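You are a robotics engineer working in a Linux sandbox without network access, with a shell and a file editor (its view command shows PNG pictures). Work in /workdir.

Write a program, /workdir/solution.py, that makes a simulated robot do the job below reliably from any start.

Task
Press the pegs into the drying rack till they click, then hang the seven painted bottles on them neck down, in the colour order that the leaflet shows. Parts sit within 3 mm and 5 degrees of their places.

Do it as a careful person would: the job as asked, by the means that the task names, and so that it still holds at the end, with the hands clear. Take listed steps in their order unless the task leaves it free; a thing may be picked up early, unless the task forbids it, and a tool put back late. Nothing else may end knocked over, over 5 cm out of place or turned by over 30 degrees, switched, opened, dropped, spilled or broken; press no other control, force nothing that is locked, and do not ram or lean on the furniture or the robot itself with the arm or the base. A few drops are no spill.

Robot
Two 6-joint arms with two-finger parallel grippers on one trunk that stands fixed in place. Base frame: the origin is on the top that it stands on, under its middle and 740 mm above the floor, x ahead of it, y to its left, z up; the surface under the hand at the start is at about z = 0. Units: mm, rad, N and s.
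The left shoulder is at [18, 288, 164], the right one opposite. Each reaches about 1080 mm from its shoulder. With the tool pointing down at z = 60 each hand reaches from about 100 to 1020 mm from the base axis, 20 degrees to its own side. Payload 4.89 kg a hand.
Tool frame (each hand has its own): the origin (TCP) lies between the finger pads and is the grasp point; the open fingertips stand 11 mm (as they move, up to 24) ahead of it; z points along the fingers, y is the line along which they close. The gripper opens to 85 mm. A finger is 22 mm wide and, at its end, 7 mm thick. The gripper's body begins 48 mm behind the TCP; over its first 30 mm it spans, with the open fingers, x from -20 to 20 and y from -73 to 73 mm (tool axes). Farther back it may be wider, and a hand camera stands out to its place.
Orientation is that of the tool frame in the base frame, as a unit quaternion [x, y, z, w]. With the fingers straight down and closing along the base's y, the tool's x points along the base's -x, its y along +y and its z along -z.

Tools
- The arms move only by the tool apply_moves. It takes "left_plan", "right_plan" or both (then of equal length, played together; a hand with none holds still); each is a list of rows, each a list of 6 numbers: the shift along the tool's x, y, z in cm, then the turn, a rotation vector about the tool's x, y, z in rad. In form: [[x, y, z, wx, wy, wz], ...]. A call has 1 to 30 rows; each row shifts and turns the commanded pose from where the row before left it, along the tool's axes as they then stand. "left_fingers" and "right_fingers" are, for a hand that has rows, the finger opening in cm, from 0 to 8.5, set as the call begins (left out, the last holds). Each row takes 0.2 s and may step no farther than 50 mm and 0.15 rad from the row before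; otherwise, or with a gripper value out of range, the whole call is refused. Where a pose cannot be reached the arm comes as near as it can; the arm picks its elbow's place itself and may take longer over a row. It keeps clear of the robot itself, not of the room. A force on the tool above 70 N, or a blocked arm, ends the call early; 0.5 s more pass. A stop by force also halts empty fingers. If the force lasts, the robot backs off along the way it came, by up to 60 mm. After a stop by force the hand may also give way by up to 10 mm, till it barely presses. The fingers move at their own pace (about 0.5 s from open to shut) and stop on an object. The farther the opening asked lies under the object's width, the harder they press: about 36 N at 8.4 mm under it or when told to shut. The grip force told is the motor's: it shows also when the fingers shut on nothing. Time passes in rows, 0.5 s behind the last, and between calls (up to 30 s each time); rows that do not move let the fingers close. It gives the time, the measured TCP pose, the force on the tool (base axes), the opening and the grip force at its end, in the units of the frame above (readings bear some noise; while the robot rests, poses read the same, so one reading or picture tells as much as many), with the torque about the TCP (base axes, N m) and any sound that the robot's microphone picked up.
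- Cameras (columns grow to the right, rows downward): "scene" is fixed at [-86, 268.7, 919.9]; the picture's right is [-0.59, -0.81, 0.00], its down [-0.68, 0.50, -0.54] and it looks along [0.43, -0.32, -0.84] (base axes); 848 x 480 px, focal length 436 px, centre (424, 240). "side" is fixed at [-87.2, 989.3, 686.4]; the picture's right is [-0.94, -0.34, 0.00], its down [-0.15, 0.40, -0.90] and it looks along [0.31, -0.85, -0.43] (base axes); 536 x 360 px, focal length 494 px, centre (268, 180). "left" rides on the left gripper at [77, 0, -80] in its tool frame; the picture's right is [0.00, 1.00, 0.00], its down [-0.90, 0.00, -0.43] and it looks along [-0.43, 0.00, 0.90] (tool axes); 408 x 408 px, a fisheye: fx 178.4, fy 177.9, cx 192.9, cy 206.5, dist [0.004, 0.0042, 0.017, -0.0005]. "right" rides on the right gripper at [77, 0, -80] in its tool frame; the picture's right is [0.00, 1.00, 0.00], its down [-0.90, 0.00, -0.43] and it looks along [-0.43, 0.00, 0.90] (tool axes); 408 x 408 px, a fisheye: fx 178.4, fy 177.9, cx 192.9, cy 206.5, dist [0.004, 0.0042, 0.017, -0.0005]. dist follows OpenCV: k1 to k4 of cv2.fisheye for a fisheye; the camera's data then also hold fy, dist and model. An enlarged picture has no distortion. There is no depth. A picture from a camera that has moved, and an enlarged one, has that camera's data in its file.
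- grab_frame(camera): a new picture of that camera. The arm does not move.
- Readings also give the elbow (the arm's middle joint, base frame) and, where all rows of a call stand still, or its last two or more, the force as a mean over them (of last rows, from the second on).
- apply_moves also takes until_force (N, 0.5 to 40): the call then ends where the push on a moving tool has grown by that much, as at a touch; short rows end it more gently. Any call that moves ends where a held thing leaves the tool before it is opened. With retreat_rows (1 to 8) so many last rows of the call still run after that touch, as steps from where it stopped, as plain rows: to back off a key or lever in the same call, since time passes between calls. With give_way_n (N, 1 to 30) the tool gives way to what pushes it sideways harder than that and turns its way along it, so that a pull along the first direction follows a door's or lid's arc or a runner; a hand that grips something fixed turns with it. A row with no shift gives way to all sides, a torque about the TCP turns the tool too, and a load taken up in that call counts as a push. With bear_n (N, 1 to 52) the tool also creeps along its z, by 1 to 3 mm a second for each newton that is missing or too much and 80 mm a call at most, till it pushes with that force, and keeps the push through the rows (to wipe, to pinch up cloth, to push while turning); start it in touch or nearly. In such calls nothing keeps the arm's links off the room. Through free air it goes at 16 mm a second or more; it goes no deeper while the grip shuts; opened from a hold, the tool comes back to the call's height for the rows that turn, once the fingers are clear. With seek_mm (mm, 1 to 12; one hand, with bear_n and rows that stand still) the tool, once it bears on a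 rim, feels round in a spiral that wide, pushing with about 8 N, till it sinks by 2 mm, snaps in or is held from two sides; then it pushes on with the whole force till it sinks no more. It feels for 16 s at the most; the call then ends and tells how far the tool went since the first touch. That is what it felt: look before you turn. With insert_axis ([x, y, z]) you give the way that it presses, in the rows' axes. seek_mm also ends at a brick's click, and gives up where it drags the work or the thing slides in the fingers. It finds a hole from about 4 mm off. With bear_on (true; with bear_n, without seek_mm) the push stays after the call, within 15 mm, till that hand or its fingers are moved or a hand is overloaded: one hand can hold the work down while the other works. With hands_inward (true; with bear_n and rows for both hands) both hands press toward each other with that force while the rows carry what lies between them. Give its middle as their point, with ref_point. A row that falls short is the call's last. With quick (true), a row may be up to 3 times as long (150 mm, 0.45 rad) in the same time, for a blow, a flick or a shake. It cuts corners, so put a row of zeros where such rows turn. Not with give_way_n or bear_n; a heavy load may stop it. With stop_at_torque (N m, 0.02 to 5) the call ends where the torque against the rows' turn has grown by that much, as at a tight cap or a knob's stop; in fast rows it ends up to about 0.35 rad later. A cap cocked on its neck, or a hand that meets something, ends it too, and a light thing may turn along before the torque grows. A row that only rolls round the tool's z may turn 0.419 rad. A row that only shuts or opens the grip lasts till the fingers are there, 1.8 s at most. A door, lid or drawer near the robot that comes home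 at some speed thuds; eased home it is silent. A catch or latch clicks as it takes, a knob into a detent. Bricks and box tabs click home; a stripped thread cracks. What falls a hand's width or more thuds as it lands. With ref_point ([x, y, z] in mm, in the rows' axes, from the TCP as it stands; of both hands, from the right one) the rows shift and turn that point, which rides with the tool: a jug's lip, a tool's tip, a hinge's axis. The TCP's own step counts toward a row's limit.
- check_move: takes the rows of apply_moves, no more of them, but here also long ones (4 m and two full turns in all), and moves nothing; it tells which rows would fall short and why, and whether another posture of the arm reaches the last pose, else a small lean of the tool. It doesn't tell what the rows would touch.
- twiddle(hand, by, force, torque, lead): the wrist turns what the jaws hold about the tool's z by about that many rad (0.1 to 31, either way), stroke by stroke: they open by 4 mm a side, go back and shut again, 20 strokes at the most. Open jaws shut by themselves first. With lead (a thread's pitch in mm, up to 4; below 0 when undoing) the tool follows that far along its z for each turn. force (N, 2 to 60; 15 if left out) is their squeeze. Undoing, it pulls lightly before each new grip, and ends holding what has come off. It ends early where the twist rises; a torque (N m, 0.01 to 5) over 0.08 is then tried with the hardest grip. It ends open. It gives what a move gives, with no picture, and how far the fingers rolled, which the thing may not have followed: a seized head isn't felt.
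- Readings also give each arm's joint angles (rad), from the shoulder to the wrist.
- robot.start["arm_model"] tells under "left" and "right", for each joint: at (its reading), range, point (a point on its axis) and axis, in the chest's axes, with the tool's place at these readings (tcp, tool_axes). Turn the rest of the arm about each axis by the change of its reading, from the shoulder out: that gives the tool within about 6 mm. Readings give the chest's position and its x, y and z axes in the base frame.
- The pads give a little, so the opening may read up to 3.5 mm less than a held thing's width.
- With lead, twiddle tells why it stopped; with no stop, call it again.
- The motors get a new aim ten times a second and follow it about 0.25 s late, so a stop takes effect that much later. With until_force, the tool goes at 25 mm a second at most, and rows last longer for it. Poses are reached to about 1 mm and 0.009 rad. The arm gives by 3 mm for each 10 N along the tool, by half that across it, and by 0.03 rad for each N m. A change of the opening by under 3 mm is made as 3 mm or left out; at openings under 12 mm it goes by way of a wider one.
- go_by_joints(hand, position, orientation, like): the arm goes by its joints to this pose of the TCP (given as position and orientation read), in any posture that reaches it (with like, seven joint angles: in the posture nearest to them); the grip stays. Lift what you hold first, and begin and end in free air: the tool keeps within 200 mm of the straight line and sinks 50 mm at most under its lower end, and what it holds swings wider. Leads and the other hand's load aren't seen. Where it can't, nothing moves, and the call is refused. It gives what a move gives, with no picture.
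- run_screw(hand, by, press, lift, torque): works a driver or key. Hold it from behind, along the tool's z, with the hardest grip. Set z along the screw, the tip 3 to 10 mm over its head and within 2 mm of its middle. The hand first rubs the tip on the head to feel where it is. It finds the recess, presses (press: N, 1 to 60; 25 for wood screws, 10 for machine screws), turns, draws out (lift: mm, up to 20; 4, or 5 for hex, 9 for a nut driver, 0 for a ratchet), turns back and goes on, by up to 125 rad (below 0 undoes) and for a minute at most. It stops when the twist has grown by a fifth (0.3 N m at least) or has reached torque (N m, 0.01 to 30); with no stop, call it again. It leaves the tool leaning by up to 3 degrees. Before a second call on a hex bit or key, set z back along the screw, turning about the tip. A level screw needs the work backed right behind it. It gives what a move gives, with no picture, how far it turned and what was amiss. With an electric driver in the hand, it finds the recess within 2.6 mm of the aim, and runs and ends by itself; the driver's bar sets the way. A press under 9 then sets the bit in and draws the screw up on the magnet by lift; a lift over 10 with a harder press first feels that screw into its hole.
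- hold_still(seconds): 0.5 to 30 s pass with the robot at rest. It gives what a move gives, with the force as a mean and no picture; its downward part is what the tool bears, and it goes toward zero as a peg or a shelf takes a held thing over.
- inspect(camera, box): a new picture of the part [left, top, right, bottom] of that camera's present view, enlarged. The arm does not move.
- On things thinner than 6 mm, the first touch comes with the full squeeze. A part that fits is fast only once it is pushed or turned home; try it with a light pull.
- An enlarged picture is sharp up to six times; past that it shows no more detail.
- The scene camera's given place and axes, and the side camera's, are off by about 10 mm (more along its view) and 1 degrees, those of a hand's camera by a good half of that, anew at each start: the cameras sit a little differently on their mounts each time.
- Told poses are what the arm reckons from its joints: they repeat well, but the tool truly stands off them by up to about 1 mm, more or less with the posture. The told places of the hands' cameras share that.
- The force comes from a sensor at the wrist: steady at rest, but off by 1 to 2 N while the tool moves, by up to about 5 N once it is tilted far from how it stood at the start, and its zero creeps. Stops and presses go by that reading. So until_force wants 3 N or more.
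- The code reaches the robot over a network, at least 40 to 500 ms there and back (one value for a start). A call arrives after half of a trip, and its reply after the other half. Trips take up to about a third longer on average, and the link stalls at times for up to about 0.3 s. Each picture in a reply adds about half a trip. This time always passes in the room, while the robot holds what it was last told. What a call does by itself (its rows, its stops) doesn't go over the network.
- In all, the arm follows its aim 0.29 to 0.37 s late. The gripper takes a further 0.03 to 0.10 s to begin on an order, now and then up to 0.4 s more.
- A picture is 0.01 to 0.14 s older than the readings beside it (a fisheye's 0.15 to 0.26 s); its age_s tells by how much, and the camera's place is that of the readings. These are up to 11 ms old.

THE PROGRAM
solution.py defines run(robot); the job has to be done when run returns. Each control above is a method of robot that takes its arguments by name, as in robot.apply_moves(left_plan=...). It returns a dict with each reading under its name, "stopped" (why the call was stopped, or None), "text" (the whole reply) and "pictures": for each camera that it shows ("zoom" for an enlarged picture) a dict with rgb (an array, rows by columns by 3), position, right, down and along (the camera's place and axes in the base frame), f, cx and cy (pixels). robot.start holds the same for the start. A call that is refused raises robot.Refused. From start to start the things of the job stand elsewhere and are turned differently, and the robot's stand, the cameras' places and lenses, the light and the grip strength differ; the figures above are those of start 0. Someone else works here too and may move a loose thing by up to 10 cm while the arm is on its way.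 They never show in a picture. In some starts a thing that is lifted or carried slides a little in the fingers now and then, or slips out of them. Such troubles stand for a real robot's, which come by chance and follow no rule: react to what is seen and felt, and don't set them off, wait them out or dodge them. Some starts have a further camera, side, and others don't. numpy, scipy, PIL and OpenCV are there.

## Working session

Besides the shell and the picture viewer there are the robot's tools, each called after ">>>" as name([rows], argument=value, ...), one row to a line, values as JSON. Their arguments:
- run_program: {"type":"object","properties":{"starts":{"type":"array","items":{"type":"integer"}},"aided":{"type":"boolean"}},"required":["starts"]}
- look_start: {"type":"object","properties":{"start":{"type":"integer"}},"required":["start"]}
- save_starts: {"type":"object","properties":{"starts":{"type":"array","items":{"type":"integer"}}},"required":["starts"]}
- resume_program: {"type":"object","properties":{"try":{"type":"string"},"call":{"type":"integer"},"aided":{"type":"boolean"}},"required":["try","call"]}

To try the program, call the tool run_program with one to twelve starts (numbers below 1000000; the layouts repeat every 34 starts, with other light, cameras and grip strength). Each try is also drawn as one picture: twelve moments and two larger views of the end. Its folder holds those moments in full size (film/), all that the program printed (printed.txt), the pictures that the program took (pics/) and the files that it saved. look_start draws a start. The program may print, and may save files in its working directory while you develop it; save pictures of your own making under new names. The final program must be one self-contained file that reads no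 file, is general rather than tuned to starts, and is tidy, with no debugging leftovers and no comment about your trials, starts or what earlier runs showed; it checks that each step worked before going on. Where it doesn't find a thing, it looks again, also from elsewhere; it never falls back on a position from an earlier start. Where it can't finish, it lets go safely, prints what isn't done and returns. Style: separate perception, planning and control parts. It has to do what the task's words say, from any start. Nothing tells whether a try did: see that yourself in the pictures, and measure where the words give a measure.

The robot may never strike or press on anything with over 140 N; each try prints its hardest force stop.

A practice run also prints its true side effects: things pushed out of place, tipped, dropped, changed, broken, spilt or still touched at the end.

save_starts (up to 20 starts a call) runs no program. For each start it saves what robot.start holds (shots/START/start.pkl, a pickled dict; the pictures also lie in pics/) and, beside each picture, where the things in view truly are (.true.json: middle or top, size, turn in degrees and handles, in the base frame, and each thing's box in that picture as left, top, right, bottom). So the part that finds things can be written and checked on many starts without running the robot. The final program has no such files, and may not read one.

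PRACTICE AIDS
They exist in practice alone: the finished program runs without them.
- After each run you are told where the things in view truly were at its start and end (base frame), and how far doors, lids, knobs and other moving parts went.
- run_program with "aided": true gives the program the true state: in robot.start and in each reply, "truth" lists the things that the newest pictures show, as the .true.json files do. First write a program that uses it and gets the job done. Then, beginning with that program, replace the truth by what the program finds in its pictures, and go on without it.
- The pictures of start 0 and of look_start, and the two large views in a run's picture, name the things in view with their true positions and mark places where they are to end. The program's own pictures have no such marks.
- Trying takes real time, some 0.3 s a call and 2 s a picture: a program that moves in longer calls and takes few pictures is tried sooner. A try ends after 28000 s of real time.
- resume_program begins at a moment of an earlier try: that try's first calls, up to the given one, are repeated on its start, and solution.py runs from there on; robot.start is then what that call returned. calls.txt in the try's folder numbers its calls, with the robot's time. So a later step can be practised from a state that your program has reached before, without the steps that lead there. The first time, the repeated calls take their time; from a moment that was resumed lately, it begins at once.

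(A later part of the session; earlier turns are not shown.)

```bash
cd /workdir; for s in 2146 2159 2163 2143; do echo == $s; tail -25 runs/020_start$s/out.txt | cut -c1-220; done
```

```text
== 2146
364 fit_load 1 c0.72/0.8 foot [ 0.6 -0.5  0. ] end [ 0.1 -0.3  0. ] err [-0.3  0.9  0.4] tilt 0.0/0
364 sight_place (None,) c0.70/1.0 [-1.   0.2  0. ]
368 weigh -0.8
372 feel short [-0.1 -0.2  3.5] F [-0.1  0.6  0.6] rot [-0.4  0.3  0. ]
380 feel short [-0.3  0.9  8.7] F [-0.1  0.3  0.7] rot [0.5 4.  2. ]
383 press True z 141.7 F [-0.2  0.1 36. ]
385 next_errand ==== 6 short peg [ 461. -550.   80.] right 113 [ 0.  0. -1.] > right [ 0.  0. -1.]
390 confirm c0.85/1.0 [0.4 0.6 0.1] err [ 0.3  1.4 -0.4] tilt 0.1/0
Setback: the short peg has left the right hand.
423 rack_move c0.93/2.7 [281.2 -84.3  29.4] by [ 0.  -0.   0.5]
587 search ['black', 'pink', 'black', 'pink', 'white', 'blue', 'pink'] missing [] [('short peg', [287.0, -152.0, 34.0], 'L'), ('black cordial bottle', [374.0, -676.0, 65.0], ''), ('black cordial bottle', [327.0, -529.0, 
Setback: no part that is wanted next is in reach.
600 rack_move c0.93/2.7 [281.5 -84.2  29.6] by [0.3 0.1 0.2]
666 search ['black', 'pink', 'black', 'pink', 'white', 'blue', 'pink'] missing [] [('short peg', [399.0, 233.0, 13.0], 'L'), ('pink cordial bottle', [374.0, -297.0, 74.0], ''), ('black cordial bottle', [374.0, -677.0, 65
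666 next_errand ==== 6 short peg [399. 233.  13.] right 45 [-1.  0.  0.] > left [ 0.  0. -1.]
Setback: the short peg is not seen in its place.
694 rack_move c0.93/2.6 [280.5 -83.3  29.7] by [-1.1  0.9  0.2]
868 search ['black', 'pink', 'black', 'pink', 'white', 'blue', 'pink'] missing [('short peg', '')] [('pink cordial bottle', [372.0, -297.0, 74.0], ''), ('black cordial bottle', [327.0, -529.0, 74.0], ''), ('black cordial
Setback: no part that is wanted next is in reach.
886 rack_move c0.97/2.5 [281.6 -84.6  29.4] by [ 1.2 -1.3 -0.4]
1048 search ['black', 'pink', 'black', 'pink', 'white', 'blue', 'pink'] missing [('short peg', '')] [('pink cordial bottle', [372.0, -297.0, 74.0], ''), ('black cordial bottle', [374.0, -676.0, 65.0], ''), ('black cordia
Setback: no part that is wanted next is in reach.
Stopping: there were too many setbacks in a row.
Not done: the short peg for place 7 is not pressed home; the cordial bottle for place 1 is not hung; the cordial bottle for place 2 is not hung; the cordial bottle for place 3 is not hung; the mini bottle for place 4 is 
END 1052
== 2159
330 feel short [-0.1  0.1 10.7] F [ 0.3 -0.2  1.3] rot [ 1.4 -2.5  0. ]
333 press True z 141.7 F [ 0.2 -0.2 34. ]
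335 next_errand ==== 6 short peg [ 459. -124.   80.] right 113 [ 0.  0. -1.] > right [ 0.  0. -1.]
340 confirm c0.87/1.0 [-0.9 -0.3 -0.2] err [-1.7  0.6 -0.7] tilt 0.0/0
358 fit_load 1 c0.83/0.8 foot [-0.2  0.4 -0.3] end [-0.5  0.3 -0.3] err [-1.3  1.1 -0.5] tilt 0.2/0
358 sight_place (None,) c0.75/1.0 [-0.9  0.8  0. ]
362 weigh -0.6
366 feel short [ 0.3 -0.2  4.6] F [-0.4 -0.6 -0.5] rot [-3.4 -0.3  0. ]
374 feel short [ 0.3 -0.1 10.4] F [-0.5 -0.4  2.2] rot [ 4.5  0.3 -0. ]
377 press True z 141.9 F [-0.3 -0.4 34.9]
379 next_errand ==== 3 short peg [ 459. -250.   80.] right 113 [ 0.  0. -1.] > right [ 0.  0. -1.]
383 confirm c0.85/1.0 [-0.9 -0.1 -0.3] err [-1.8  0.8 -0.8] tilt 0.0/0
Setback: the short peg has left the right hand.
420 rack_move c0.88/2.7 [280.7 215.3  29. ] by [ 0.7 -0.3  0.6]
500 search ['black', 'pink', 'black', 'pink', 'white', 'blue', 'pink'] missing [] [('short peg', [238.0, 781.0, 5.0], 'L'), ('black cordial bottle', [353.0, -349.0, 68.0], ''), ('pink cordial bottle', [313.0, -39.0, 74.0
Setback: no part that is wanted next is in reach.
516 rack_move c0.95/2.7 [281.1 216.   28.9] by [ 0.4  0.6 -0.1]
674 search ['black', 'pink', 'black', 'pink', 'white', 'blue', 'pink'] missing [('short peg', '')] [('black cordial bottle', [351.0, -348.0, 65.0], ''), ('black cordial bottle', [390.0, -230.0, 74.0], ''), ('pink cordial
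Setback: no part that is wanted next is in reach.
692 rack_move c0.85/2.6 [281.3 215.7  28.9] by [ 0.3 -0.3 -0. ]
768 search ['black', 'pink', 'black', 'pink', 'white', 'blue', 'pink'] missing [] [('short peg', [312.0, -290.0, 9.0], 'L'), ('black cordial bottle', [353.0, -348.0, 65.0], ''), ('pink cordial bottle', [315.0, -40.0, 74.
Setback: no part that is wanted next is in reach.
Stopping: there were too many setbacks in a row.
Not done: the short peg for place 4 is not pressed home; the cordial bottle for place 1 is not hung; the cordial bottle for place 2 is not hung; the cordial bottle for place 3 is not hung; the mini bottle for place 4 is 
END 768
== 2163
318 feel short [-0.2 -0.3 10.1] F [0.4 0.3 1.6] rot [-5.5 -1.5  1.7]
320 press True z 141.6 F [-0.2 -0.3 35.6]
322 next_errand ==== 5 short peg [ 460. -525.   80.] right 113 [ 0.  0. -1.] > right [ 0.  0. -1.]
327 confirm c0.83/1.0 [-0.   1.4  0. ] err [ 0.3  1.9 -0.5] tilt 0.0/0
345 fit_load 1 c0.87/0.8 foot [-0.  -0.6 -0.2] end [-0.2 -0.3 -0.2] err [0.2 2.1 0.7] tilt 0.1/0
345 sight_place (None,) c0.80/1.0 [-0.8  0.4 -0. ]
348 weigh -0.6
352 feel short [0.4 0.  3.9] F [ 0.2  0.3 -0.3] rot [-3.1 -2.7  2.8]
360 feel short [0.1 1.3 9.2] F [0.  0.4 0.5] rot [-1.2 -1.6  0. ]
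362 press True z 141.5 F [-0.3 -0.1 35.9]
364 next_errand ==== 6 short peg [ 460. -651.   80.] right 113 [ 0.  0. -1.] > right [ 0.  0. -1.]
369 confirm c0.69/1.0 [0.1 1.2 0. ] err [ 0.4  1.6 -0.5] tilt 0.0/0
Setback: the short peg has left the right hand.
401 rack_move c0.94/2.6 [ 279.7 -184.4   29.3] by [-0.7  0.3  0.3]
470 search ['black', 'pink', 'black', 'pink', 'white', 'blue', 'pink'] missing [] [('short peg', [285.0, -412.0, 20.0], 'L'), ('black cordial bottle', [488.0, -784.0, 24.0], 'L'), ('black cordial bottle', [431.0, -784.0,
Setback: no part that is wanted next is in reach.
491 rack_move c0.87/2.7 [ 279.8 -184.6   29.3] by [ 0.1 -0.2  0. ]
520 search ['black', 'pink', 'black', 'pink', 'white', 'blue', 'pink'] missing [] [('short peg', [285.0, -413.0, 14.0], 'L'), ('black cordial bottle', [488.0, -784.0, 24.0], 'L'), ('pink cordial bottle', [364.0, -473.0, 
Setback: no part that is wanted next is in reach.
555 rack_move c0.95/2.6 [ 280.8 -184.6   29.6] by [ 1.  -0.1  0.3]
607 search ['black', 'pink', 'black', 'pink', 'white', 'blue', 'pink'] missing [] [('short peg', [285.0, -415.0, 6.0], 'L'), ('black cordial bottle', [488.0, -784.0, 24.0], 'L'), ('black cordial bottle', [429.0, -781.0, 
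Setback: no part that is wanted next is in reach.
Stopping: there were too many setbacks in a row.
Not done: the short peg for place 7 is not pressed home; the cordial bottle for place 1 is not hung; the cordial bottle for place 2 is not hung; the cordial bottle for place 3 is not hung; the mini bottle for place 4 is 
END 607
== 2143
403 weigh -0.4
406 feel short [ 0.1 -0.   4.9] F [-0.2  0.8  1.2] rot [-0.4 -0.1  0. ]
416 feel short [-0.2  0.3 10.5] F [-0.4  0.3  0.9] rot [-4.2 -1.5  2. ]
418 press True z 141.9 F [-0.2 -0.4 32.2]
421 next_errand ==== 5 short peg [ 460. -151.   80.] right 113 [ 0.  0. -1.] > right [ 0.  0. -1.]
427 confirm c0.86/1.0 [0.5 1.5 0.1] err [ 0.1  0.2 -0.4] tilt 0.0/0
Setback: the short peg has left the right hand.
466 rack_move c0.94/2.8 [279.8 315.2  28.8] by [0.1 0.1 0. ]
585 search ['black', 'pink', 'black', 'pink', 'white', 'blue', 'pink'] missing [] [('short peg', [692.0, 395.0, 14.0], 'L'), ('pink cordial bottle', [298.0, 81.0, 74.0], ''), ('black cordial bottle', [475.0, -255.0, 65.0
Setback: no part that is wanted next is in reach.
607 rack_move c0.94/2.7 [279.3 315.3  29.4] by [-0.5  0.2  0.5]
665 search ['black', 'pink', 'black', 'pink', 'white', 'blue', 'pink'] missing [] [('short peg', [284.0, 608.0, 14.0], 'L'), ('pink cordial bottle', [298.0, 82.0, 74.0], ''), ('black cordial bottle', [527.0, -118.0, 65.0
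Setback: no part that is wanted next is in reach.
688 rack_move c0.95/2.7 [280.1 314.5  29.5] by [ 0.8 -0.8  0.1]
723 search ['black', 'pink', 'black', 'pink', 'white', 'blue', 'pink'] missing [] [('short peg', [382.0, -196.0, -0.0], 'L'), ('black cordial bottle', [528.0, -118.0, 65.0], ''), ('black cordial bottle', [476.0, -256.0, 
723 next_errand ==== 5 short peg [ 382. -196.   -0.] left 45 [1. 0. 0.] > right [ 0.  0. -1.]
752 confirm c0.51/1.0 [ 0.2  0.2 -0. ] err [ 137.9 -405.6  -75.3] tilt 90.5/0
759 feel short [ 0.4 -0.3 13.1] F [ 0.1 -0.6  1.7] rot [-2.  -1.  -1.4]
Setback: the left hand missed the short peg: stopped in row 14 (left hand): the force on the tool changed by as much as was asked; the commanded pose now lies on the row's line, as far along as the tool got.
778 rack_move c0.94/2.3 [279.6 315.4  30. ] by [-0.6  0.9  0.5]
936 search ['black', 'pink', 'black', 'pink', 'white', 'blue', 'pink'] missing [('short peg', '')] [('black cordial bottle', [527.0, -117.0, 65.0], ''), ('pink cordial bottle', [298.0, 81.0, 74.0], ''), ('black cordial b
Setback: no part that is wanted next is in reach.
Stopping: there were too many setbacks in a row.
Not done: the short peg for place 6 is not pressed home; the cordial bottle for place 1 is not hung; the cordial bottle for place 2 is not hung; the cordial bottle for place 3 is not hung; the mini bottle for place 4 is 
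END 936
```

View /workdir/runs/020_start2163/film.png

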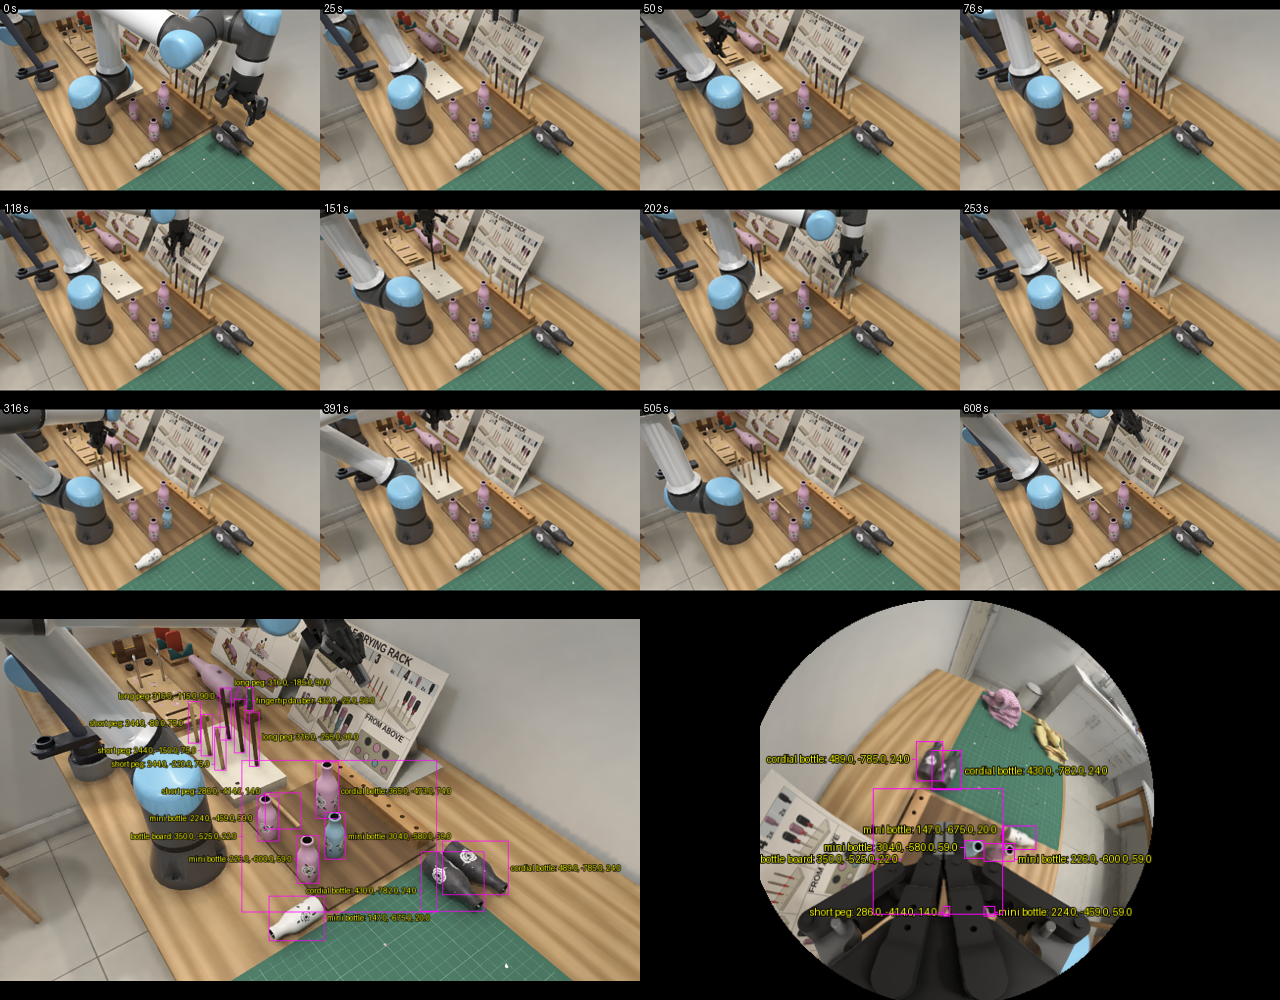

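```bash
cd /workdir; cat src/a_head.py src/b_parts.py src/d2_grips.py src/d3_choice.py
```

```text
"""Press the pegs into the drying rack and hang the painted bottles on them, neck down.

Units are mm, rad, N and s. A pose is a 4 x 4 matrix in the base frame.
"""
import itertools
from collections import Counter
from dataclasses import dataclass, field, replace
from functools import cached_property, lru_cache

import cv2
import numpy as np
from scipy import ndimage, optimize
from scipy.spatial.transform import Rotation

X, Y, Z = np.eye(3)
HANDS = ("left", "right")


class Trouble(Exception):
    """A step did not work out. The weight tells how much that counts against going on."""

    weight = 3


def unit(v):
    v = np.asarray(v, float)
    return v / np.maximum(np.linalg.norm(v, axis=-1, keepdims=True), 1e-12)


def dot(a, b):
    return np.sum(np.multiply(a, b), axis=-1)


def norm(v):
    return np.linalg.norm(v, axis=-1)


def heading(angle):
    """The level unit vector(s) at that angle from the base's x."""
    return np.stack([np.cos(angle), np.sin(angle), np.zeros_like(angle)], -1)


def pose_of(position, x, z):
    """Pose(s) from an origin, a z axis and an x axis that is made square to it."""
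    position, x, z = np.broadcast_arrays(np.asarray(position, float), x, unit(z))
    x = unit(x - dot(x, z)[..., None] * z)
    pose = np.zeros(z.shape[:-1] + (4, 4))
    pose[..., :3, :] = np.stack([x, np.cross(z, x), z, position], -1)
    pose[..., 3, 3] = 1
    return pose


def pose_from_vector(vector):
    """Pose(s) from six numbers: a shift and a rotation vector."""
    vector = np.asarray(vector, float)
    pose = np.zeros(vector.shape[:-1] + (4, 4))
    pose[..., :3, :3] = Rotation.from_rotvec(vector[..., 3:]).as_matrix()
    pose[..., :3, 3], pose[..., 3, 3] = vector[..., :3], 1
    return pose


def step_between(start, end):
    """Shift and rotation vector that lead from one pose to the other, in the first one's axes."""
    step = np.linalg.inv(start) @ end
    return np.r_[step[:3, 3], Rotation.from_matrix(step[:3, :3]).as_rotvec()]


def shifted(pose, shift):
    pose = np.array(pose)
    pose[..., :3, 3] += shift
    return pose


def place(pose, points):
    return np.asarray(points) @ pose[:3, :3].T + pose[:3, 3]


def across(axis):
    """Two unit vectors square to the axis and to each other; the first one is level."""
    first = X if abs(axis[2]) > 0.999 else np.cross(Z, axis)
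    first = unit(first - dot(first, axis) * axis)
    return first, np.cross(axis, first)


def angle_between(a, b):
    return np.arccos(np.clip(dot(unit(a), unit(b)), -1, 1))


# ======================================================================================
# The things of the job
# ======================================================================================

@dataclass(frozen=True)
class Shape:
    """A body of revolution, given as (height, radius) from its foot up, and the radii of the circles on its top."""

    name: str
    profile: tuple
    rims: tuple

    @property
    def length(self):
        return self.profile[-1][0]

    @property
    def radius(self):
        return max(radius for _, radius in self.profile)

    def radius_at(self, height):
        return np.interp(height, *zip(*self.profile))


CORDIAL = Shape("cordial bottle", ((0, 21), (1, 23), (4, 24), (72, 24), (78, 23.4), (84, 21.2), (90, 18), (96, 15),
                                   (102, 12.6), (108, 11.5), (124, 11.5), (126, 12), (129, 12), (130, 11.2)), (9, 12))
MINI = Shape("mini bottle", ((0, 17), (1, 19), (4, 20), (53, 20), (58, 19.5), (63, 18), (68, 15.6), (73, 13.2),
                             (78, 11.8), (82, 11.5), (94, 11.5), (96, 12), (99, 12), (100, 11.2)), (9, 12))
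LONG_PEG = Shape("long peg", ((0, 3.5), (1.5, 5), (163.5, 5), (165, 3.5)), (3.4,))
SHORT_PEG = Shape("short peg", ((0, 3.5), (1.5, 5), (133.5, 5), (135, 3.5)), (3.4,))
BOTTLES = (CORDIAL, MINI)
PEGS = (LONG_PEG, SHORT_PEG)

RACK_SIZE, RACK_COLOUR = np.array([140.0, 300.0, 28.0]), np.array([215, 205, 186])
HOLE_RADIUS, HOLE_DEPTH = 5.5, 20.0
# The places in the rack's frame (x toward the row of three), each row from the left, with what belongs there.
HOLES = np.array([[36, y, 0] for y in (70, 0, -70)] + [[-36, y, 0] for y in (105, 35, -35, -105)], float)
PEG_FOR = (LONG_PEG,) * 3 + (SHORT_PEG,) * 4
BOTTLE_FOR = (CORDIAL,) * 3 + (MINI,) * 4
BASE_THICKNESS = 4.0
BOARD_TOP = 9.0
HOLDER_TOP, HOLDER_FLOOR, HOLDER_WIDTH, HOLDER_PITCH = 44.0, 12.0, 32.0, 42.0
# The leaflet leans back. Its plan of the rack, drawn to a scale, lies so far up it and to the right of its middle.
LEAFLET_LEAN, LEAFLET_SIZE = 0.54, np.array([310.0, 420.0])
PLAN_SCALE, PLAN_UP, PLAN_RIGHT = 0.465, 64.5, 126.0


@dataclass(eq=False)
class Part:
    """A peg or a bottle: the middle of its foot, and the way from there to its other end."""

    shape: Shape
    foot: np.ndarray
    axis: np.ndarray
    colour: str = ""

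    def point(self, height):
        return self.foot + np.multiply.outer(height, self.axis)

    @property
    def middle(self):
        return self.point(self.shape.length / 2)

    @property
    def end(self):
        return self.point(self.shape.length)

    @property
    def lying(self):
        return abs(self.axis[2]) < 0.7

    def moved(self, pose):
        return replace(self, foot=place(pose, self.foot), axis=pose[:3, :3] @ self.axis)

    def reversed(self):
        return replace(self, foot=self.end, axis=-self.axis)

    def __str__(self):
        return f"{self.colour} {self.shape.name}".strip()


@dataclass
class Bench:
    """What is known of the table: the poses of the rack's top and of the leaflet's plan, the floors of the holder's
    slots, the colour for each place of the rack, the loose parts, by place the pegs and bottles that are in the rack,
    the places where a peg has clicked, and those at which it is in doubt what is there."""

    rack: np.ndarray = None
    plan: np.ndarray = None
    slots: np.ndarray = None
    order: list = field(default_factory=lambda: [""] * len(HOLES))
    loose: list = field(default_factory=list)
    pegs: dict = field(default_factory=dict)
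    bottles: dict = field(default_factory=dict)
    clicked: set = field(default_factory=set)
    doubtful: set = field(default_factory=set)

    @property
    def mounted(self):
        return [*self.pegs.values(), *self.bottles.values()]

    @property
    def parts(self):
        return self.loose + self.mounted

    def hole(self, index):
        return place(self.rack, HOLES[index])

    def seated_peg(self, index):
        return Part(PEG_FOR[index], self.hole(index) - HOLE_DEPTH * Z, Z)

    def hung_bottle(self, index):
        peg = self.pegs.get(index) or self.seated_peg(index)
        return Part(BOTTLE_FOR[index], peg.end + BASE_THICKNESS * peg.axis, -peg.axis, self.order[index])

    def move_rack(self, move):
        self.rack = move @ self.rack
        for parts in (self.pegs, self.bottles):
            parts.update({index: part.moved(move) for index, part in parts.items()})

    def wanted(self):
        """How many parts of each shape and colour the rack still lacks."""
        return Counter([(shape, "") for index, shape in enumerate(PEG_FOR) if index not in self.pegs]
                       + [(shape, self.order[index]) for index, shape in enumerate(BOTTLE_FOR) if index not in self.bottles])

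    def missing(self):
        """Those of the wanted parts that have not been found."""
        return self.wanted() - Counter((part.shape, part.colour) for part in self.loose)

    def fixtures(self):
        """Boxes (pose, half size) around the rack, the holder and the leaflet, as far as they are found. The leaflet's takes in the row of
        leaflets to its left, and the wall stands behind them."""
        boxes = []
        if self.rack is not None:
            boxes.append((shifted(self.rack, -RACK_SIZE[2] / 2 * Z), RACK_SIZE / 2))
        if self.slots is not None:
            along = self.slots[-1] - self.slots[0]
            boxes.append((pose_of(self.slots.mean(0) * [1, 1, 0] + HOLDER_TOP / 2 * Z, along, Z),
                          np.array([norm(along) / 2 + 24, HOLDER_WIDTH / 2, HOLDER_TOP / 2])))
        if self.plan is not None:
            half = np.r_[LEAFLET_SIZE / 2 + [0, 600], 60]
            boxes.append((self.plan @ pose_from_vector([half[0] - PLAN_UP, PLAN_RIGHT + 600, -60, 0, 0, 0]), half))
            boxes.append((pose_of(self.plan[:3, 3] + 660 * X, X, Z), np.array([500, 3000, 3000])))
        return boxes

    def obstacles(self):
        """The fixtures; till the leaflet is found, also all the room that things on the table and the wall may take."""
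        unknown = [(pose_of(x * X, X, Z), np.array([depth, 3000, height]))
                   for x, depth, height in ((510, 250, 180), (640, 150, 270), (1170, 500, 3000))]
        return self.fixtures() + (unknown if self.plan is None else [])


# ======================================================================================
# Planning: grips, and how the hands get at a part and pass it on
# ======================================================================================

@dataclass(frozen=True)
class Grip:
    """A way to hold a part: the part in the tool's frame, the height at which the pads meet it, and a cost."""

    load: Part
    height: float
    cost: float

    @property
    def width(self):
        return 2 * self.load.shape.radius_at(self.height)


def grips(shape, height, depth, tilts, cost=0.0):
    """Grips with that height of the part so far ahead of the TCP. A tilt is the angle from the tool's z to the
    part's axis; each further one costs more."""
    made = []
    for rank, tilt in enumerate(np.radians(tilts)):
        for side in (1, -1)[:2 if abs(np.sin(tilt)) > 0.01 else 1]:
            axis = np.array([side * np.sin(tilt), 0, np.cos(tilt)])
            made.append(Grip(Part(shape, depth * Z - height * axis, axis), height, cost + 250 * rank))
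    return made


def end_grips(shape):
    """Grips at the top of a peg or the neck of a bottle."""
    if shape in PEGS:
        return grips(shape, shape.length - 22, 2, (180, 165, 150, 135))
    return grips(shape, shape.length - 9, 12 if shape is MINI else 8, (180, 165, 150, 135))


def slanting_grips(shape):
    """Grips at a bottle's base that serve, at a pinch, both to pick it up where it lies and to hang it."""
    return grips(shape, 16, 8, (50,), 900)


def side_grips(shape):
    """Grips for a part that lies; most leave the end free by which it is mounted."""
    if shape in PEGS:
        return grips(shape, 45, 19.5, (90,))
    return (grips(shape, 0.46 * shape.length, 7, (110, 90, 130, 78))
            + grips(shape, shape.length - 10, 12, (110, 90, 130), 400) + grips(shape, shape.length - 10, 19, (90,), 900)
            + slanting_grips(shape))


def mounting_grips(shape):
    """Grips with which a part is put into the rack or on its peg."""
    return end_grips(shape) if shape in PEGS else grips(shape, 16, 5, (0, 15, 30)) + slanting_grips(shape)


def picking_grips(part):
    if part.lying:
        return side_grips(part.shape)
    return end_grips(part.shape) if part.axis[2] > 0 else mounting_grips(part.shape)


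def holding_poses(load, foot, axis, count):
    """Tool poses, spread around the axis, that have the load there. The first one closes level. Takes arrays too."""
    level = np.cross(Z, axis)
    level = unit(np.where(norm(level)[..., None] < 0.05, Y - axis[..., 1:2] * axis, level))
    turns = (np.arange(count) * 2 * np.pi / count).reshape((count,) + (1,) * np.ndim(axis))
    frames = pose_of(foot, np.cos(turns) * level + np.sin(turns) * np.cross(axis, level), axis)
    return frames @ np.linalg.inv(pose_of(load.foot, Y, load.axis))


def nearest_holding_pose(pose, load, part):
    """The tool pose that has the load where the part is, turned as little as can be from the given pose."""
    turn = Rotation.align_vectors(part.axis, pose[:3, :3] @ load.axis)[0].as_matrix() @ pose[:3, :3]
    return pose_of(part.foot - turn @ load.foot, turn[:, 0], turn[:, 2])


def backed_off(pose, distance):
    return shifted(pose, -distance * pose[..., :3, 2])


def slack_along(bulk, stops, room, target=None):
    """The slack of straight moves, given as an array of stops by moves of tool poses, and the postures at the stops."""
    q = bulk.arm.joints(np.array(stops))
    spare = np.where((bulk.arm.ease(q) >= 0).all(0) & (np.abs(np.diff(q, axis=0)) < 0.6).all((0, 2)), 1e3, -1e3)
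    for postures in q:
        free = spare >= 0
        spare[free] = np.minimum(spare[free], slack(bulk, postures[free], room, WORKING, target))
    return spare, q


def strain(arm, q):
    """A cost for nearness to joint limits, to singular postures and to those that have failed."""
    return 1500 * np.maximum(0.35 - arm.ease(q), 0) + sum(1500 * np.exp(-(travel(q, bad) / 130) ** 2) for bad in arm.failed)


@dataclass
class Reach:
    """How a hand gets at a place: its pose there, the lift that takes the part away, and the arm's postures when
    backed off empty and when raised laden."""

    hand: str
    grip: Grip
    opening: float
    pose: np.ndarray
    lift: np.ndarray
    clear: np.ndarray
    raised: np.ndarray
    cost: float


BACK_OFF, CARRY_HEIGHT = 75.0, 220.0


def lift_for(part, arm, room):
    """The move that lifts a part to the carrying height. For one that lies close to the trunk or to the arm's own foot
    it slants away from there, where there is room."""
    lift = (CARRY_HEIGHT - min(part.foot[2], part.end[2])) * Z
    away = min(part.middle * [1, 1, 0], (part.middle - arm.base) * [1, 1, 0], key=norm)
    slanted = lift + 0.25 * lift[2] * unit(away)
    swept = part.point(np.linspace(0, part.shape.length, 6)) + np.linspace(0.2, 1, 9)[:, None, None] * slanted
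    return slanted if part.lying and norm(away) < 190 and room.distance(swept).min() > part.shape.radius + 4 else lift


def reaches(hand, arm, part, choices, plays, room):
    """The free reaches for a part with these grips. A play tells how far each finger stands off the part; the
    first one that has room is used."""
    found, lift = [], lift_for(part, arm, room)
    if part.lying:
        room = replace(room, floor=min(part.foot[2], part.end[2]) - part.shape.radius)
    for grip in choices:
        poses = holding_poses(grip.load, part.foot, part.axis, 36 if part.lying else 24)
        poses = poses[(poses[:, 2, 2] < -0.5) & (np.abs(poses[:, 2, 1]) < 0.55)]
        spare, up = slack_along(Bulk(arm, grip.width, grip.load),
                                [shifted(poses, share * lift) for share in (0, 0.15, 0.4, 0.7, 1)], room)
        poses, up = poses[spare >= 0], up[:, spare >= 0]
        for rank, (one, two) in enumerate(plays):
            aside = shifted(poses, poses[:, :3, 1] * (one - two) / 2)
            opening = grip.width + one + two
            spare, back = slack_along(Bulk(arm, opening), [backed_off(aside, share * BACK_OFF) for share in (0, 0.2, 0.5, 1)],
                                      room, part)
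            cost = (grip.cost + 120 * rank + 45 * np.maximum(8 - spare, 0) + strain(arm, np.r_[up, back]).max(0)
                    + 900 * np.abs(poses[:, 2, 1]) * part.lying)
            found += [Reach(hand, grip, opening, aside[i], lift, back[-1, i], up[-1, i], cost[i])
                      for i in np.flatnonzero(spare >= 0)]
            poses, up = poses[spare < 3], up[:, spare < 3]
    return found


def plays_for(part):
    """How far the two fingers may stand off a loose part as they come, the best first."""
    if part.shape in PEGS:
        return (9, 9), (5, 5)
    return ((15, 15), (9, 9), (5, 5)) + (((7, 1), (1, 7)) if part.lying else ())


MOUNTING_PLAYS = ((4, 4),)
PASSING_PLAY = 9.0


PRESS_HOVER = 30.0


def press_postures(arm, peg, roll, room):
    """Costs and postures from which the shut fingertips come straight down on a peg; roll is the tool's present x."""
    turns = np.arctan2(roll[1], roll[0]) + np.arange(12) * np.pi / 6
    for lean in (0.0, 0.15):
        downs = np.array([np.sin(lean) * heading(turn) - np.cos(lean) * Z for turn in turns[::2 if lean else 12]])
        poses = backed_off(pose_of(peg.end, heading(turns)[:, None], downs).reshape(-1, 4, 4), fingertip_reach(0))
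        spare, q = slack_along(Bulk(arm, 0), [backed_off(poses, PRESS_HOVER), backed_off(poses, -15)], room)
        if (spare >= 0).any():
            return [(5000 * lean + strain(arm, q[0, i]), q[0, i]) for i in np.flatnonzero(spare >= 0)]
    return []


def rolling_strokes(arm, bottle, room):
    """Ways in which the shut fingertips can roll a lying bottle into the open, from just behind it to over its top:
    for each a cost, the posture backed off from its start, the pose at its start and the stroke."""
    found, shape = [], bottle.shape
    heights = np.linspace(0.1, 0.9, 5) * shape.length
    choices = itertools.product((0, 0.25, 0.5, 0.7), (0, -0.4, 0.4, -0.8, 0.8), np.arange(8) * np.pi / 4)
    lean, tilt, turn = np.array(list(choices)).T[..., None]
    for way in np.outer((1, -1), unit(np.cross(Z, bottle.axis))):
        openness = (replace(room, floor=-100).distance(bottle.point(heights) + 25 * way) - shape.radius_at(heights)).min()
        ahead = np.cos(lean) * way - np.sin(lean) * Z
        down = np.sin(tilt) * bottle.axis - np.cos(tilt) * (np.sin(lean) * way + np.cos(lean) * Z)
        edge = bottle.point(0.4 * shape.length) + (shape.radius + 2) * (0.5 * Z - 0.87 * way)
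        tips = edge - (11 * np.abs(np.cos(turn)) + 7 * np.abs(np.sin(turn))) * ahead
        starts = backed_off(pose_of(tips, np.cos(turn) * ahead + np.sin(turn) * np.cross(down, ahead), down), fingertip_reach(0))
        stroke = shape.radius * (2 * way + 0.45 * Z)
        ends = shifted(starts, stroke)
        spare, q = slack_along(Bulk(arm, 0), [backed_off(starts, BACK_OFF), starts, ends, backed_off(ends, BACK_OFF)], room)
        cost = strain(arm, q).max(0) + 45 * np.maximum(8 - spare, 0) + 400 * np.abs(tilt[:, 0]) - 20 * openness
        found += [(cost[i], q[0, i], starts[i], stroke) for i in np.flatnonzero((spare >= 0) & (openness > 3))]
    return found


@dataclass
class Meeting:
    """Postures for passing a part on: the giver's and the taker's, each at the part and backed off from it."""

    giving: np.ndarray
    leaving: np.ndarray
    taking: np.ndarray
    clear: np.ndarray


def sphere_points(count):
    index = np.arange(count) + 0.5
    height = 1 - 2 * index / count
    return heading(2.39996 * index) * np.sqrt(1 - height ** 2)[:, None] + height[:, None] * Z


def meetings(giver, load, taker, grip, near, room):
    """Yields meetings of two hands, the handiest first. Giver and taker are their bulks; near holds a posture for
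    each that it comes from or goes on to."""
    middles = np.array(list(itertools.product((300, 380, 460), (-240, -120, 0, 120, 240), (330, 400, 480))), float)
    middles, axes = (a.reshape(-1, 3) for a in np.broadcast_arrays(middles[:, None], sphere_points(90)))
    feet = middles - axes * load.shape.length / 2
    costs, poses = [], []
    for bulk, held, posture in zip((giver, taker), (load, grip.load), near):
        poses.append(holding_poses(held, feet, axes, 12))
        q = bulk.arm.joints(poses[-1])
        high = backed_off(poses[-1], bulk.arm.hand + 40)[..., 2, 3] > 200
        cost = 0.5 * travel(posture, q) + 2 * strain(bulk.arm, q) + 0.7 * middles[:, 2]
        costs.append(np.where(high & (bulk.arm.ease(q) > 0.05), cost, np.inf))
    total, emptied = costs[0].min(0) + costs[1].min(0), Bulk(giver.arm, giver.gap + PASSING_PLAY)
    for index in np.argsort(total)[:min(150, np.isfinite(total).sum())]:
        part = Part(load.shape, feet[index], axes[index])
        ways = np.array([[backed_off(one[:, index], share * BACK_OFF) for share in (0, 0.5, 1)] for one in poses])
        giving, taking = giver.arm.joints(ways[0]), taker.arm.joints(ways[1])
        free = [np.isfinite(cost[:, index]) & np.all([slack(bulk, stop, room, PASSING) >= 0 for stop in q[::2]], 0)
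                for cost, bulk, q in zip(costs, (giver, taker), (giving, taking))]
        for i in sorted(np.flatnonzero(free[0]), key=lambda i: costs[0][i, index])[:4 if free[1].any() else 0]:
            spare, _ = slack_along(taker, ways[1], replace(room, other=emptied.balls(giving[0, i])), part)
            cost = np.where(free[1] & (spare >= 0), costs[1][:, index] + 40 * np.maximum(8 - spare, 0), np.inf)
            k = np.argmin(cost)
            if np.isfinite(cost[k]):
                beside = replace(room, other=taker.balls(taking[0, k]))
                if slack_along(emptied, ways[0][:, [i]], beside)[0][0] >= 0:
                    yield Meeting(giving[0, i], giving[-1, i], taking[0, k], taking[-1, k])
                    break


@dataclass
class Errand:
    """How a loose part gets to its place in the rack: the reach that takes it and the one that mounts it."""

    part: Part
    pick: Reach
    mount: Reach


def choose_errand(goal, parts, arms, postures, room, caution):
    """The handiest errand that brings one of these parts to the goal, or None. The caution holds for picking it up."""

    def options(part, choices, plays, room):
        best = {}
        for hand in HANDS:
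            for reach in reaches(hand, arms[hand], part, choices, plays, room.without(part)):
                reach.cost += 0.15 * travel(postures[hand], reach.clear)
                best[hand, reach.grip] = min(reach, best.get((hand, reach.grip), reach), key=lambda one: one.cost)
        return best.values()

    emptied = room.without(*[part for part in parts if overlap(part, goal)])
    mounts, errands, hopeless = options(goal, mounting_grips(goal.shape), MOUNTING_PLAYS, emptied), [], set()
    for part in parts if mounts else []:
        picks = options(part, picking_grips(part), plays_for(part), replace(room, caution=caution))
        for pick, mount in itertools.product(picks, mounts):
            direct = np.allclose(pick.grip.load.foot, mount.grip.load.foot)
            if direct == (pick.hand == mount.hand) and (direct or abs(pick.grip.height - mount.grip.height) > 25):
                errands.append(Errand(part, pick, mount))
    for errand in sorted(errands, key=lambda one: (not in_shoulders_way(one.part, arms), one.pick.cost + one.mount.cost)):
        pick, mount = errand.pick, errand.mount
        if pick.hand == mount.hand:
            return errand
        kind = (pick.hand, *pick.grip.load.foot.round(), *mount.grip.load.foot.round())
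        if kind not in hopeless:
            giver = Bulk(arms[pick.hand], pick.grip.width, pick.grip.load)
            taker = Bulk(arms[mount.hand], mount.grip.width + 2 * PASSING_PLAY)
            if next(meetings(giver, pick.grip.load, taker, mount.grip, (pick.raised, mount.raised), room), None):
                return errand
            hopeless.add(kind)
    return None
```

```bash
cd /workdir; cat src/h_handler.py src/j_job.py
```

```text
class Handler:
    """The steps of the work, each with a check that it has worked."""

    TOUCH, PRESS = 6.0, 50.0
    SIGHTING, PROUD = 46.0, 6.0

    def __init__(self, rig, mover, scout, bench):
        self.rig, self.mover, self.scout, self.bench = rig, mover, scout, bench

    def close_on(self, hand, pose, part, width):
        """Feel forward to the pose, shut the fingers and make sure that they hold the part."""
        rig, start = self.rig, self.rig.aim[hand]
        stopped = rig.feel(hand, pose, self.TOUCH)
        opening, short = rig.gap(hand), norm(rig.pose(hand)[:3, 3] - pose[:3, 3])
        if not stopped or short < 4:
            if -5 < rig.set_gap(hand, 0) - width < 5:
                return
            stopped = f"the fingers shut to {rig.gap(hand):.0f} mm"
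            rig.set_gap(hand, opening)
        rig.slide(hand, start, rest=0)
        raise Moved(f"the {hand} hand missed the {part}: {stopped}")

    def let_go(self, hand, play):
        """Open the fingers by that much each and back the hand off."""
        rig = self.rig
        rig.load[hand] = None
        rig.set_gap(hand, rig.gap(hand) + 2 * play + 1)
        self.mover.check(rig.slide(hand, backed_off(rig.aim[hand], BACK_OFF), 160))

    def take(self, part, reach):
        """Look at a loose part once more from just above it, grip it and lift it."""
        rig, hand, load = self.rig, reach.hand, reach.grip.load
        self.mover.go(hand, reach.clear, np.linspace(rig.arms[hand].joints(reach.pose), reach.raised, 4), reach.opening, load)
        seen = self.scout.confirm(hand, part)
        pose = nearest_holding_pose(reach.pose, part.moved(np.linalg.inv(reach.pose)), seen)
        self.mover.check(rig.slide(hand, backed_off(pose, BACK_OFF - 15), gap=reach.opening, rest=0))
        self.close_on(hand, pose, part, reach.grip.width)
        self.bench.loose.remove(part)
        rig.load[hand] = replace(load, colour=part.colour)
        self.mover.check(rig.slide(hand, shifted(rig.aim[hand], reach.lift), 150))
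        if part.lying:
            self.scout.measure_load(hand)

    def roll_free(self, bottle):
        """Roll a bottle that lies where no grip has room a little way into the open, if a hand can."""
        rig, mover, room = self.rig, self.mover, self.mover.room().without(bottle)
        options = [(hand, *way) for hand in HANDS for way in rolling_strokes(rig.arms[hand], bottle, room)]
        if options:
            hand, _, clear, start, stroke = min(options, key=lambda option: option[1])
            mover.go(hand, clear, [rig.arms[hand].joints(start)], gap=0)
            start = shifted(start, self.scout.confirm(hand, bottle).middle - bottle.middle)
            mover.check(rig.slide(hand, backed_off(start, 15), gap=0, rest=0))
            if not rig.feel(hand, start, self.TOUCH):
                rig.feel(hand, shifted(start, stroke), 12)
            mover.check(rig.slide(hand, backed_off(rig.aim[hand], BACK_OFF), 60))

    def pass_on(self, giver, grip, bound_for):
        """Give the load to the other hand, which takes it with that grip and is then bound for that posture."""
        rig, mover, taker = self.rig, self.mover, other_hand(giver)
        opening = grip.width + 2 * PASSING_PLAY
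        found = meetings(rig.bulk(giver), rig.load[giver], Bulk(rig.arms[taker], opening), grip,
                         (rig.joints(giver), bound_for), mover.room())
        for meeting in itertools.islice(found, 4):
            mover.go(giver, meeting.giving, [meeting.leaving])
            if mover.travel(taker, meeting.clear, [meeting.taking], opening):
                break
            rig.arms[taker].failed.append(meeting.clear)
        else:
            raise Blocked("the hands find no place to meet")
        self.scout.measure_load(giver, helper=taker)
        part = rig.held(giver)
        pose = nearest_holding_pose(rig.arms[taker].pose(meeting.taking), grip.load, part)
        mover.check(rig.slide(taker, backed_off(pose, BACK_OFF - 15), gap=opening, rest=0))
        self.close_on(taker, pose, part, grip.width)
        rig.load[taker] = replace(grip.load, colour=part.colour)
        self.let_go(giver, 10)

    def carry_to(self, hand, goal, plays):
        """Carry the load to high above the goal, in a posture from which the hand can go straight down to it."""
        rig, mover = self.rig, self.mover
        height = np.clip(-dot(rig.load[hand].foot, rig.load[hand].axis), 10, goal.shape.length - 10)
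        options = reaches(hand, rig.arms[hand], goal, [Grip(rig.load[hand], height, 0)], plays, mover.room())
        if not options:
            raise Blocked(f"the {hand} hand has no room to put the {goal} in its place")
        reach = min(options, key=lambda reach: reach.cost + 0.15 * travel(rig.joints(hand), reach.raised))
        mover.go(hand, reach.raised, [rig.arms[hand].joints(reach.pose)])

    def line_up(self, hand, index, goal, entry):
        """Bring the load to just over the entry's height, in line with its place as one camera sees both: the hand's
        own or, where the load is in its way, the other hand's. Returns the pose that has the load at its goal."""
        rig, mover, helper = self.rig, self.mover, None
        self.carry_to(hand, goal, MOUNTING_PLAYS)
        if self.scout.sees_end_on(hand):
            helper = self.scout.post_helper(hand)
            self.carry_to(hand, goal, MOUNTING_PLAYS)
        rise, off = entry - min(goal.foot[2], goal.end[2]), np.zeros(3)
        for _ in range(4):
            over = replace(goal, foot=goal.foot + off + (rise + self.SIGHTING) * Z)
            mover.check(rig.slide(hand, nearest_holding_pose(rig.aim[hand], rig.load[hand], over), rest=2))
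            self.scout.measure_load(hand, helper)
            off = self.scout.sight_place(hand, index, helper)
            held = rig.held(hand)
            if max(norm((point - goal.foot - off)[:2]) for point in (held.foot, held.end)) < 2.5:
                break
        seat = nearest_holding_pose(rig.aim[hand], rig.load[hand], replace(goal, foot=goal.foot + off))
        mover.check(rig.slide(hand, shifted(seat, (rise + 10) * Z), rest=0))
        return seat

    def withdraw(self, hand, hover):
        """Take a load that has not gone in straight up to the height of that pose."""
        rig = self.rig
        self.mover.check(rig.slide(hand, shifted(rig.aim[hand], -rig.height_over(hand, hover) * Z), rest=0))

    def stick_in(self, hand, seat):
        """Lower a peg into the hole under it, and tell whether it went in. Where it lands on the rim, try just beside."""
        rig, hover, weight = self.rig, self.rig.aim[hand], self.rig.weigh(hand)
        for aside in [0 * X, *(2.2 * heading(np.radians([0, 180, 60, 240, 120, 300])))]:
            if aside.any():
                self.mover.check(rig.slide(hand, shifted(seat, aside + rig.height_over(hand, seat) * Z), rest=0))
            rig.feel(hand, shifted(seat, aside), 8, step=2.5)
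            self.mover.check()
            if rig.height_over(hand, seat) < HOLE_DEPTH - 6:
                return True
            # A peg that has slid in the fingers also stops early, but then the hole holds it back.
            stop = rig.aim[hand]
            self.mover.check(rig.slide(hand, shifted(stop, 5 * Z), 25, rest=0))
            if rig.weigh(hand) > weight + 1.5:
                rig.feel(hand, stop, 12)
                return True
        self.withdraw(hand, hover)
        return False

    def plant_peg(self, hand, index):
        """Stick the held peg into a hole of the rack, deep enough to stand there."""
        goal = self.bench.seated_peg(index)
        if not self.stick_in(hand, self.line_up(hand, index, goal, RACK_SIZE[2])):
            raise Trouble(f"the {goal} does not go into its hole")
        self.bench.pegs[index] = replace(goal, foot=goal.foot + self.PROUD * Z)
        self.let_go(hand, 4)

    def press_peg(self, index):
        """Press a peg that stands in its hole home with the shut fingertips."""
        rig, mover, peg, goal = self.rig, self.mover, self.bench.pegs[index], self.bench.seated_peg(index)
        options = [(cost + travel(rig.joints(hand), q), hand, q) for hand in HANDS
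                   for cost, q in press_postures(rig.arms[hand], peg, rig.aim[hand][:3, 0], mover.room().without(peg))]
        if not options:
            raise Blocked(f"no hand has room to press the {peg}")
        _, hand, q = min(options, key=lambda option: option[0])
        mover.go(hand, q, gap=0)
        over, tips = rig.arms[hand].pose(q), fingertip_reach(0)
        for seconds, silent in ((1.6, 0.5), (3.0, 2.0)):
            mover.check(rig.slide(hand, backed_off(over, 8 - PRESS_HOVER), gap=0, rest=0))
            if not rig.feel(hand, backed_off(over, -PRESS_HOVER - self.PROUD - 6), 4):
                mover.check(rig.slide(hand, over))
                del self.bench.pegs[index]
                self.bench.doubtful.add(index)
                raise Moved(f"the {peg} is not felt in its hole")
            clicked = rig.press(hand, self.PRESS, seconds)
            proud = place(rig.pose(hand), tips * Z)[2] - goal.end[2]
            mover.check(rig.slide(hand, over))
            if -6 < proud < (2.0 if clicked else silent):
                self.bench.pegs[index] = goal
                return self.bench.clicked.add(index)
        raise Trouble(f"the {peg} does not click home")

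    def hang_bottle(self, hand, index):
        """Lower the held bottle over a peg till the peg bears it, and let go."""
        rig, goal = self.rig, self.bench.hung_bottle(index)
        seat = self.line_up(hand, index, goal, self.bench.pegs[index].end[2])
        hover = rig.aim[hand]
        touched = rig.feel(hand, shifted(seat, -8 * Z), 4, step=5)
        self.mover.check()
        if not touched or rig.height_over(hand, seat) > 10:
            self.withdraw(hand, hover)
            raise Trouble(f"the {goal} does not go over its peg")
        self.bench.bottles[index] = goal
        self.let_go(hand, 4)

    def rests(self, hand):
        """Where the load could be put down as it hangs in the hand: in a free slot of the holder, or on a clear spot of
        the table."""
        bench, load, room = self.bench, self.rig.load[hand], self.mover.room()
        slots = [slot for slot in bench.slots if load.shape in PEGS and not load.lying and room.distance(slot[None] + 100 * Z) > 10]
        spots = level_grid(40, 0.0).reshape(-1, 3)
        spots = spots[(spots[:, 0] > 150) & (spots[:, 0] < 400) & (spots[:, 1] < bench.rack[1, 3])]
        spots = spots[replace(room, floor=-100).distance(spots + 20 * Z) > 75]
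        axes = heading(np.arange(4) * np.pi / 2) if load.lying else [-np.sign(load.axis[2]) * Z]
        height = load.shape.radius if load.lying else load.shape.length / 2
        for spot in slots + sorted(spots, key=lambda spot: norm(spot - self.rig.held(hand).middle))[:30]:
            for axis in axes:
                yield replace(load, foot=spot + height * Z - load.shape.length / 2 * axis, axis=axis)

    def set_down(self, hand):
        """Put the load down safely and let go."""
        rig, mover, load = self.rig, self.mover, self.rig.load[hand]
        for goal in self.rests(hand):
            try:
                self.carry_to(hand, goal, MOUNTING_PLAYS)
            except Blocked:
                continue
            seat = nearest_holding_pose(rig.aim[hand], load, goal)
            mover.check(rig.slide(hand, shifted(seat, 60 * Z), rest=0))
            if load.shape in PEGS and not load.lying:
                if not self.stick_in(hand, seat):
                    continue
            else:
                rig.feel(hand, shifted(seat, -8 * Z), 4)
                mover.check()
            self.bench.loose.append(rig.held(hand))
            return self.let_go(hand, 6)
        raise Blocked(f"there is no clear spot for the {load}")


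# ======================================================================================
# The job
# ======================================================================================

class Job:
    """Does the steps in the leaflet's order, and gets over what goes wrong on the way."""

    PATIENCE = 24

    def __init__(self, robot):
        self.rig, self.bench = Rig(robot), Bench()
        self.mover = Mover(self.rig, self.bench)
        self.scout = Scout(self.rig, self.mover, self.bench)
        self.handler = Handler(self.rig, self.mover, self.scout, self.bench)
        self.stale, self.rehung = False, Counter()

    def holders(self):
        return [hand for hand in HANDS if self.rig.load[hand] is not None]

    def goals(self):
        """By place, what is to go into the rack next: first all pegs, the long ones ahead, then the bottles."""
        bench, places = self.bench, range(len(HOLES))
        return ({index: bench.seated_peg(index) for index in places if index not in bench.pegs}
                or {index: bench.hung_bottle(index) for index in places if index not in bench.bottles})

    def next_errand(self):
        """A place and an errand for it. What stands in a shoulder's way is taken first, and put there last; an arm
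        works close to the robot itself only where nothing else is left to do."""
        rig, bench, options = self.rig, self.bench, []
        for (index, goal), caution in itertools.product(self.goals().items(), (0, -10, -20)):
            parts = [part for part in bench.loose if (part.shape, part.colour) == (goal.shape, goal.colour)]
            clears = any(in_shoulders_way(part, rig.arms) for part in parts)
            options.append(((in_shoulders_way(goal, rig.arms), -caution, not clears), index, goal, parts, caution))
        for _, index, goal, parts, caution in sorted(options, key=lambda option: option[0]):
            errand = choose_errand(goal, parts, rig.arms, {hand: rig.joints(hand) for hand in HANDS}, self.mover.room(), caution)
            if errand:
                return index, errand
        for arm in rig.arms.values():
            arm.failed.clear()
        for part in [part for option in options for part in option[3] if part.lying and part.shape in BOTTLES][:1]:
            self.handler.roll_free(part)
        raise Lacking("no part that is wanted next is in reach")

    def deliver(self, index, errand):
        """Get the held part into its place; if that keeps failing, set it down."""
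        handler, mount, patience = self.handler, errand.mount, self.PATIENCE / 2
        while patience > 0:
            try:
                if self.rig.load[mount.hand] is None:
                    handler.pass_on(errand.pick.hand, mount.grip, mount.raised)
                return (handler.plant_peg if errand.part.shape in PEGS else handler.hang_bottle)(mount.hand, index)
            except Trouble as trouble:
                if not self.holders():
                    self.bench.doubtful.add(index)
                    raise
                print(f"Trying again: {trouble}.")
                patience -= trouble.weight
                if not isinstance(trouble, Blocked):
                    self.clear_hands()
                    self.scout.look_at_rack()
        raise Trouble(f"the {errand.part} does not get to its place")

    def take_stock(self):
        """After a mishap: see whether a part has ended up in its place, and find the loose ones afresh."""
        bench = self.bench
        self.clear_hands()
        views = self.scout.look_at_rack()
        for index in bench.doubtful:
            if index not in bench.pegs:
                for peg in standing_pegs(views, bench.seated_peg(index).foot[None]):
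                    bench.pegs[index] = replace(peg, shape=PEG_FOR[index], foot=peg.foot + self.handler.PROUD * Z)
            elif index in bench.clicked and index not in bench.bottles and self.scout.hanging_at(views, index):
                bench.bottles[index] = bench.hung_bottle(index)
        bench.doubtful.clear()
        self.scout.search()
        self.stale = False

    def check_bottles(self):
        """Tell whether every bottle is seen to hang right. One that does not is to be hung anew."""
        bench, views = self.bench, self.scout.look_at_rack()
        if not views:
            raise Blocked("no camera gets a sight of the rack")
        hanging = {index: self.scout.hanging_at(views, index) for index in bench.bottles}
        for index, seen in hanging.items():
            if seen is None:
                del bench.bottles[index]
                bench.doubtful.add(index)
                self.stale = True
        for index, seen in () if self.stale else hanging.items():
            goal = bench.hung_bottle(index)
            if not self.rehung[index] and (norm((seen.middle - goal.middle)[:2]) > 3 or angle_between(seen.axis, goal.axis) > 0.08):
                self.rehung[index] += 1
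                bench.loose.append(seen)
                del bench.bottles[index]
                bench.doubtful.add(index)
                break
        return len(bench.bottles) == len(HOLES)

    def advance(self):
        """Do the next step. Tells whether the job is done."""
        bench = self.bench
        for hand in self.holders():
            self.handler.set_down(hand)
        if self.stale:
            self.take_stock()
        self.mover.limit_pans()
        for index in bench.pegs.keys() - bench.clicked:
            self.handler.press_peg(index)
        if not self.goals():
            return self.check_bottles()
        index, errand = self.next_errand()
        self.handler.take(errand.part, errand.pick)
        self.mover.limit_pans()
        self.deliver(index, errand)
        return False

    def work(self):
        """Go on step by step. Setbacks wear the patience down, and each further part in its place restores it."""
        self.scout.survey()
        patience, most = self.PATIENCE, 0
        while patience > 0:
            try:
                if self.advance():
                    return
            except Trouble as trouble:
                print(f"Setback: {trouble}.")
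                self.stale |= isinstance(trouble, (Dropped, Moved))
                patience -= trouble.weight
            done = len(self.bench.clicked) + len(self.bench.bottles)
            if done > most:
                patience, most = self.PATIENCE, done
        raise Trouble("there were too many setbacks in a row")

    def clear_hands(self):
        for hand in HANDS:
            self.mover.rise(hand, 330)

    def wind_up(self):
        """Set down what is still held, take the hands away, and tell what is not done."""
        try:
            for hand in self.holders():
                self.handler.set_down(hand)
            self.clear_hands()
        except Trouble as trouble:
            print(f"The hands are not clear: {trouble}.")
        undone = [f"the {shape.name} for place {index + 1} is not pressed home"
                  for index, shape in enumerate(PEG_FOR) if index not in self.bench.clicked]
        undone += [f"the {shape.name} for place {index + 1} is not hung"
                   for index, shape in enumerate(BOTTLE_FOR) if index not in self.bench.bottles]
        print("Not done: " + "; ".join(undone) + "." if undone else "All pegs are pressed home and all bottles hang.")


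def run(robot):
    job = Job(robot)
    try:
        job.work()
    except Exception as error:
        print(f"Stopping: {error}.")
    job.wind_up()
```

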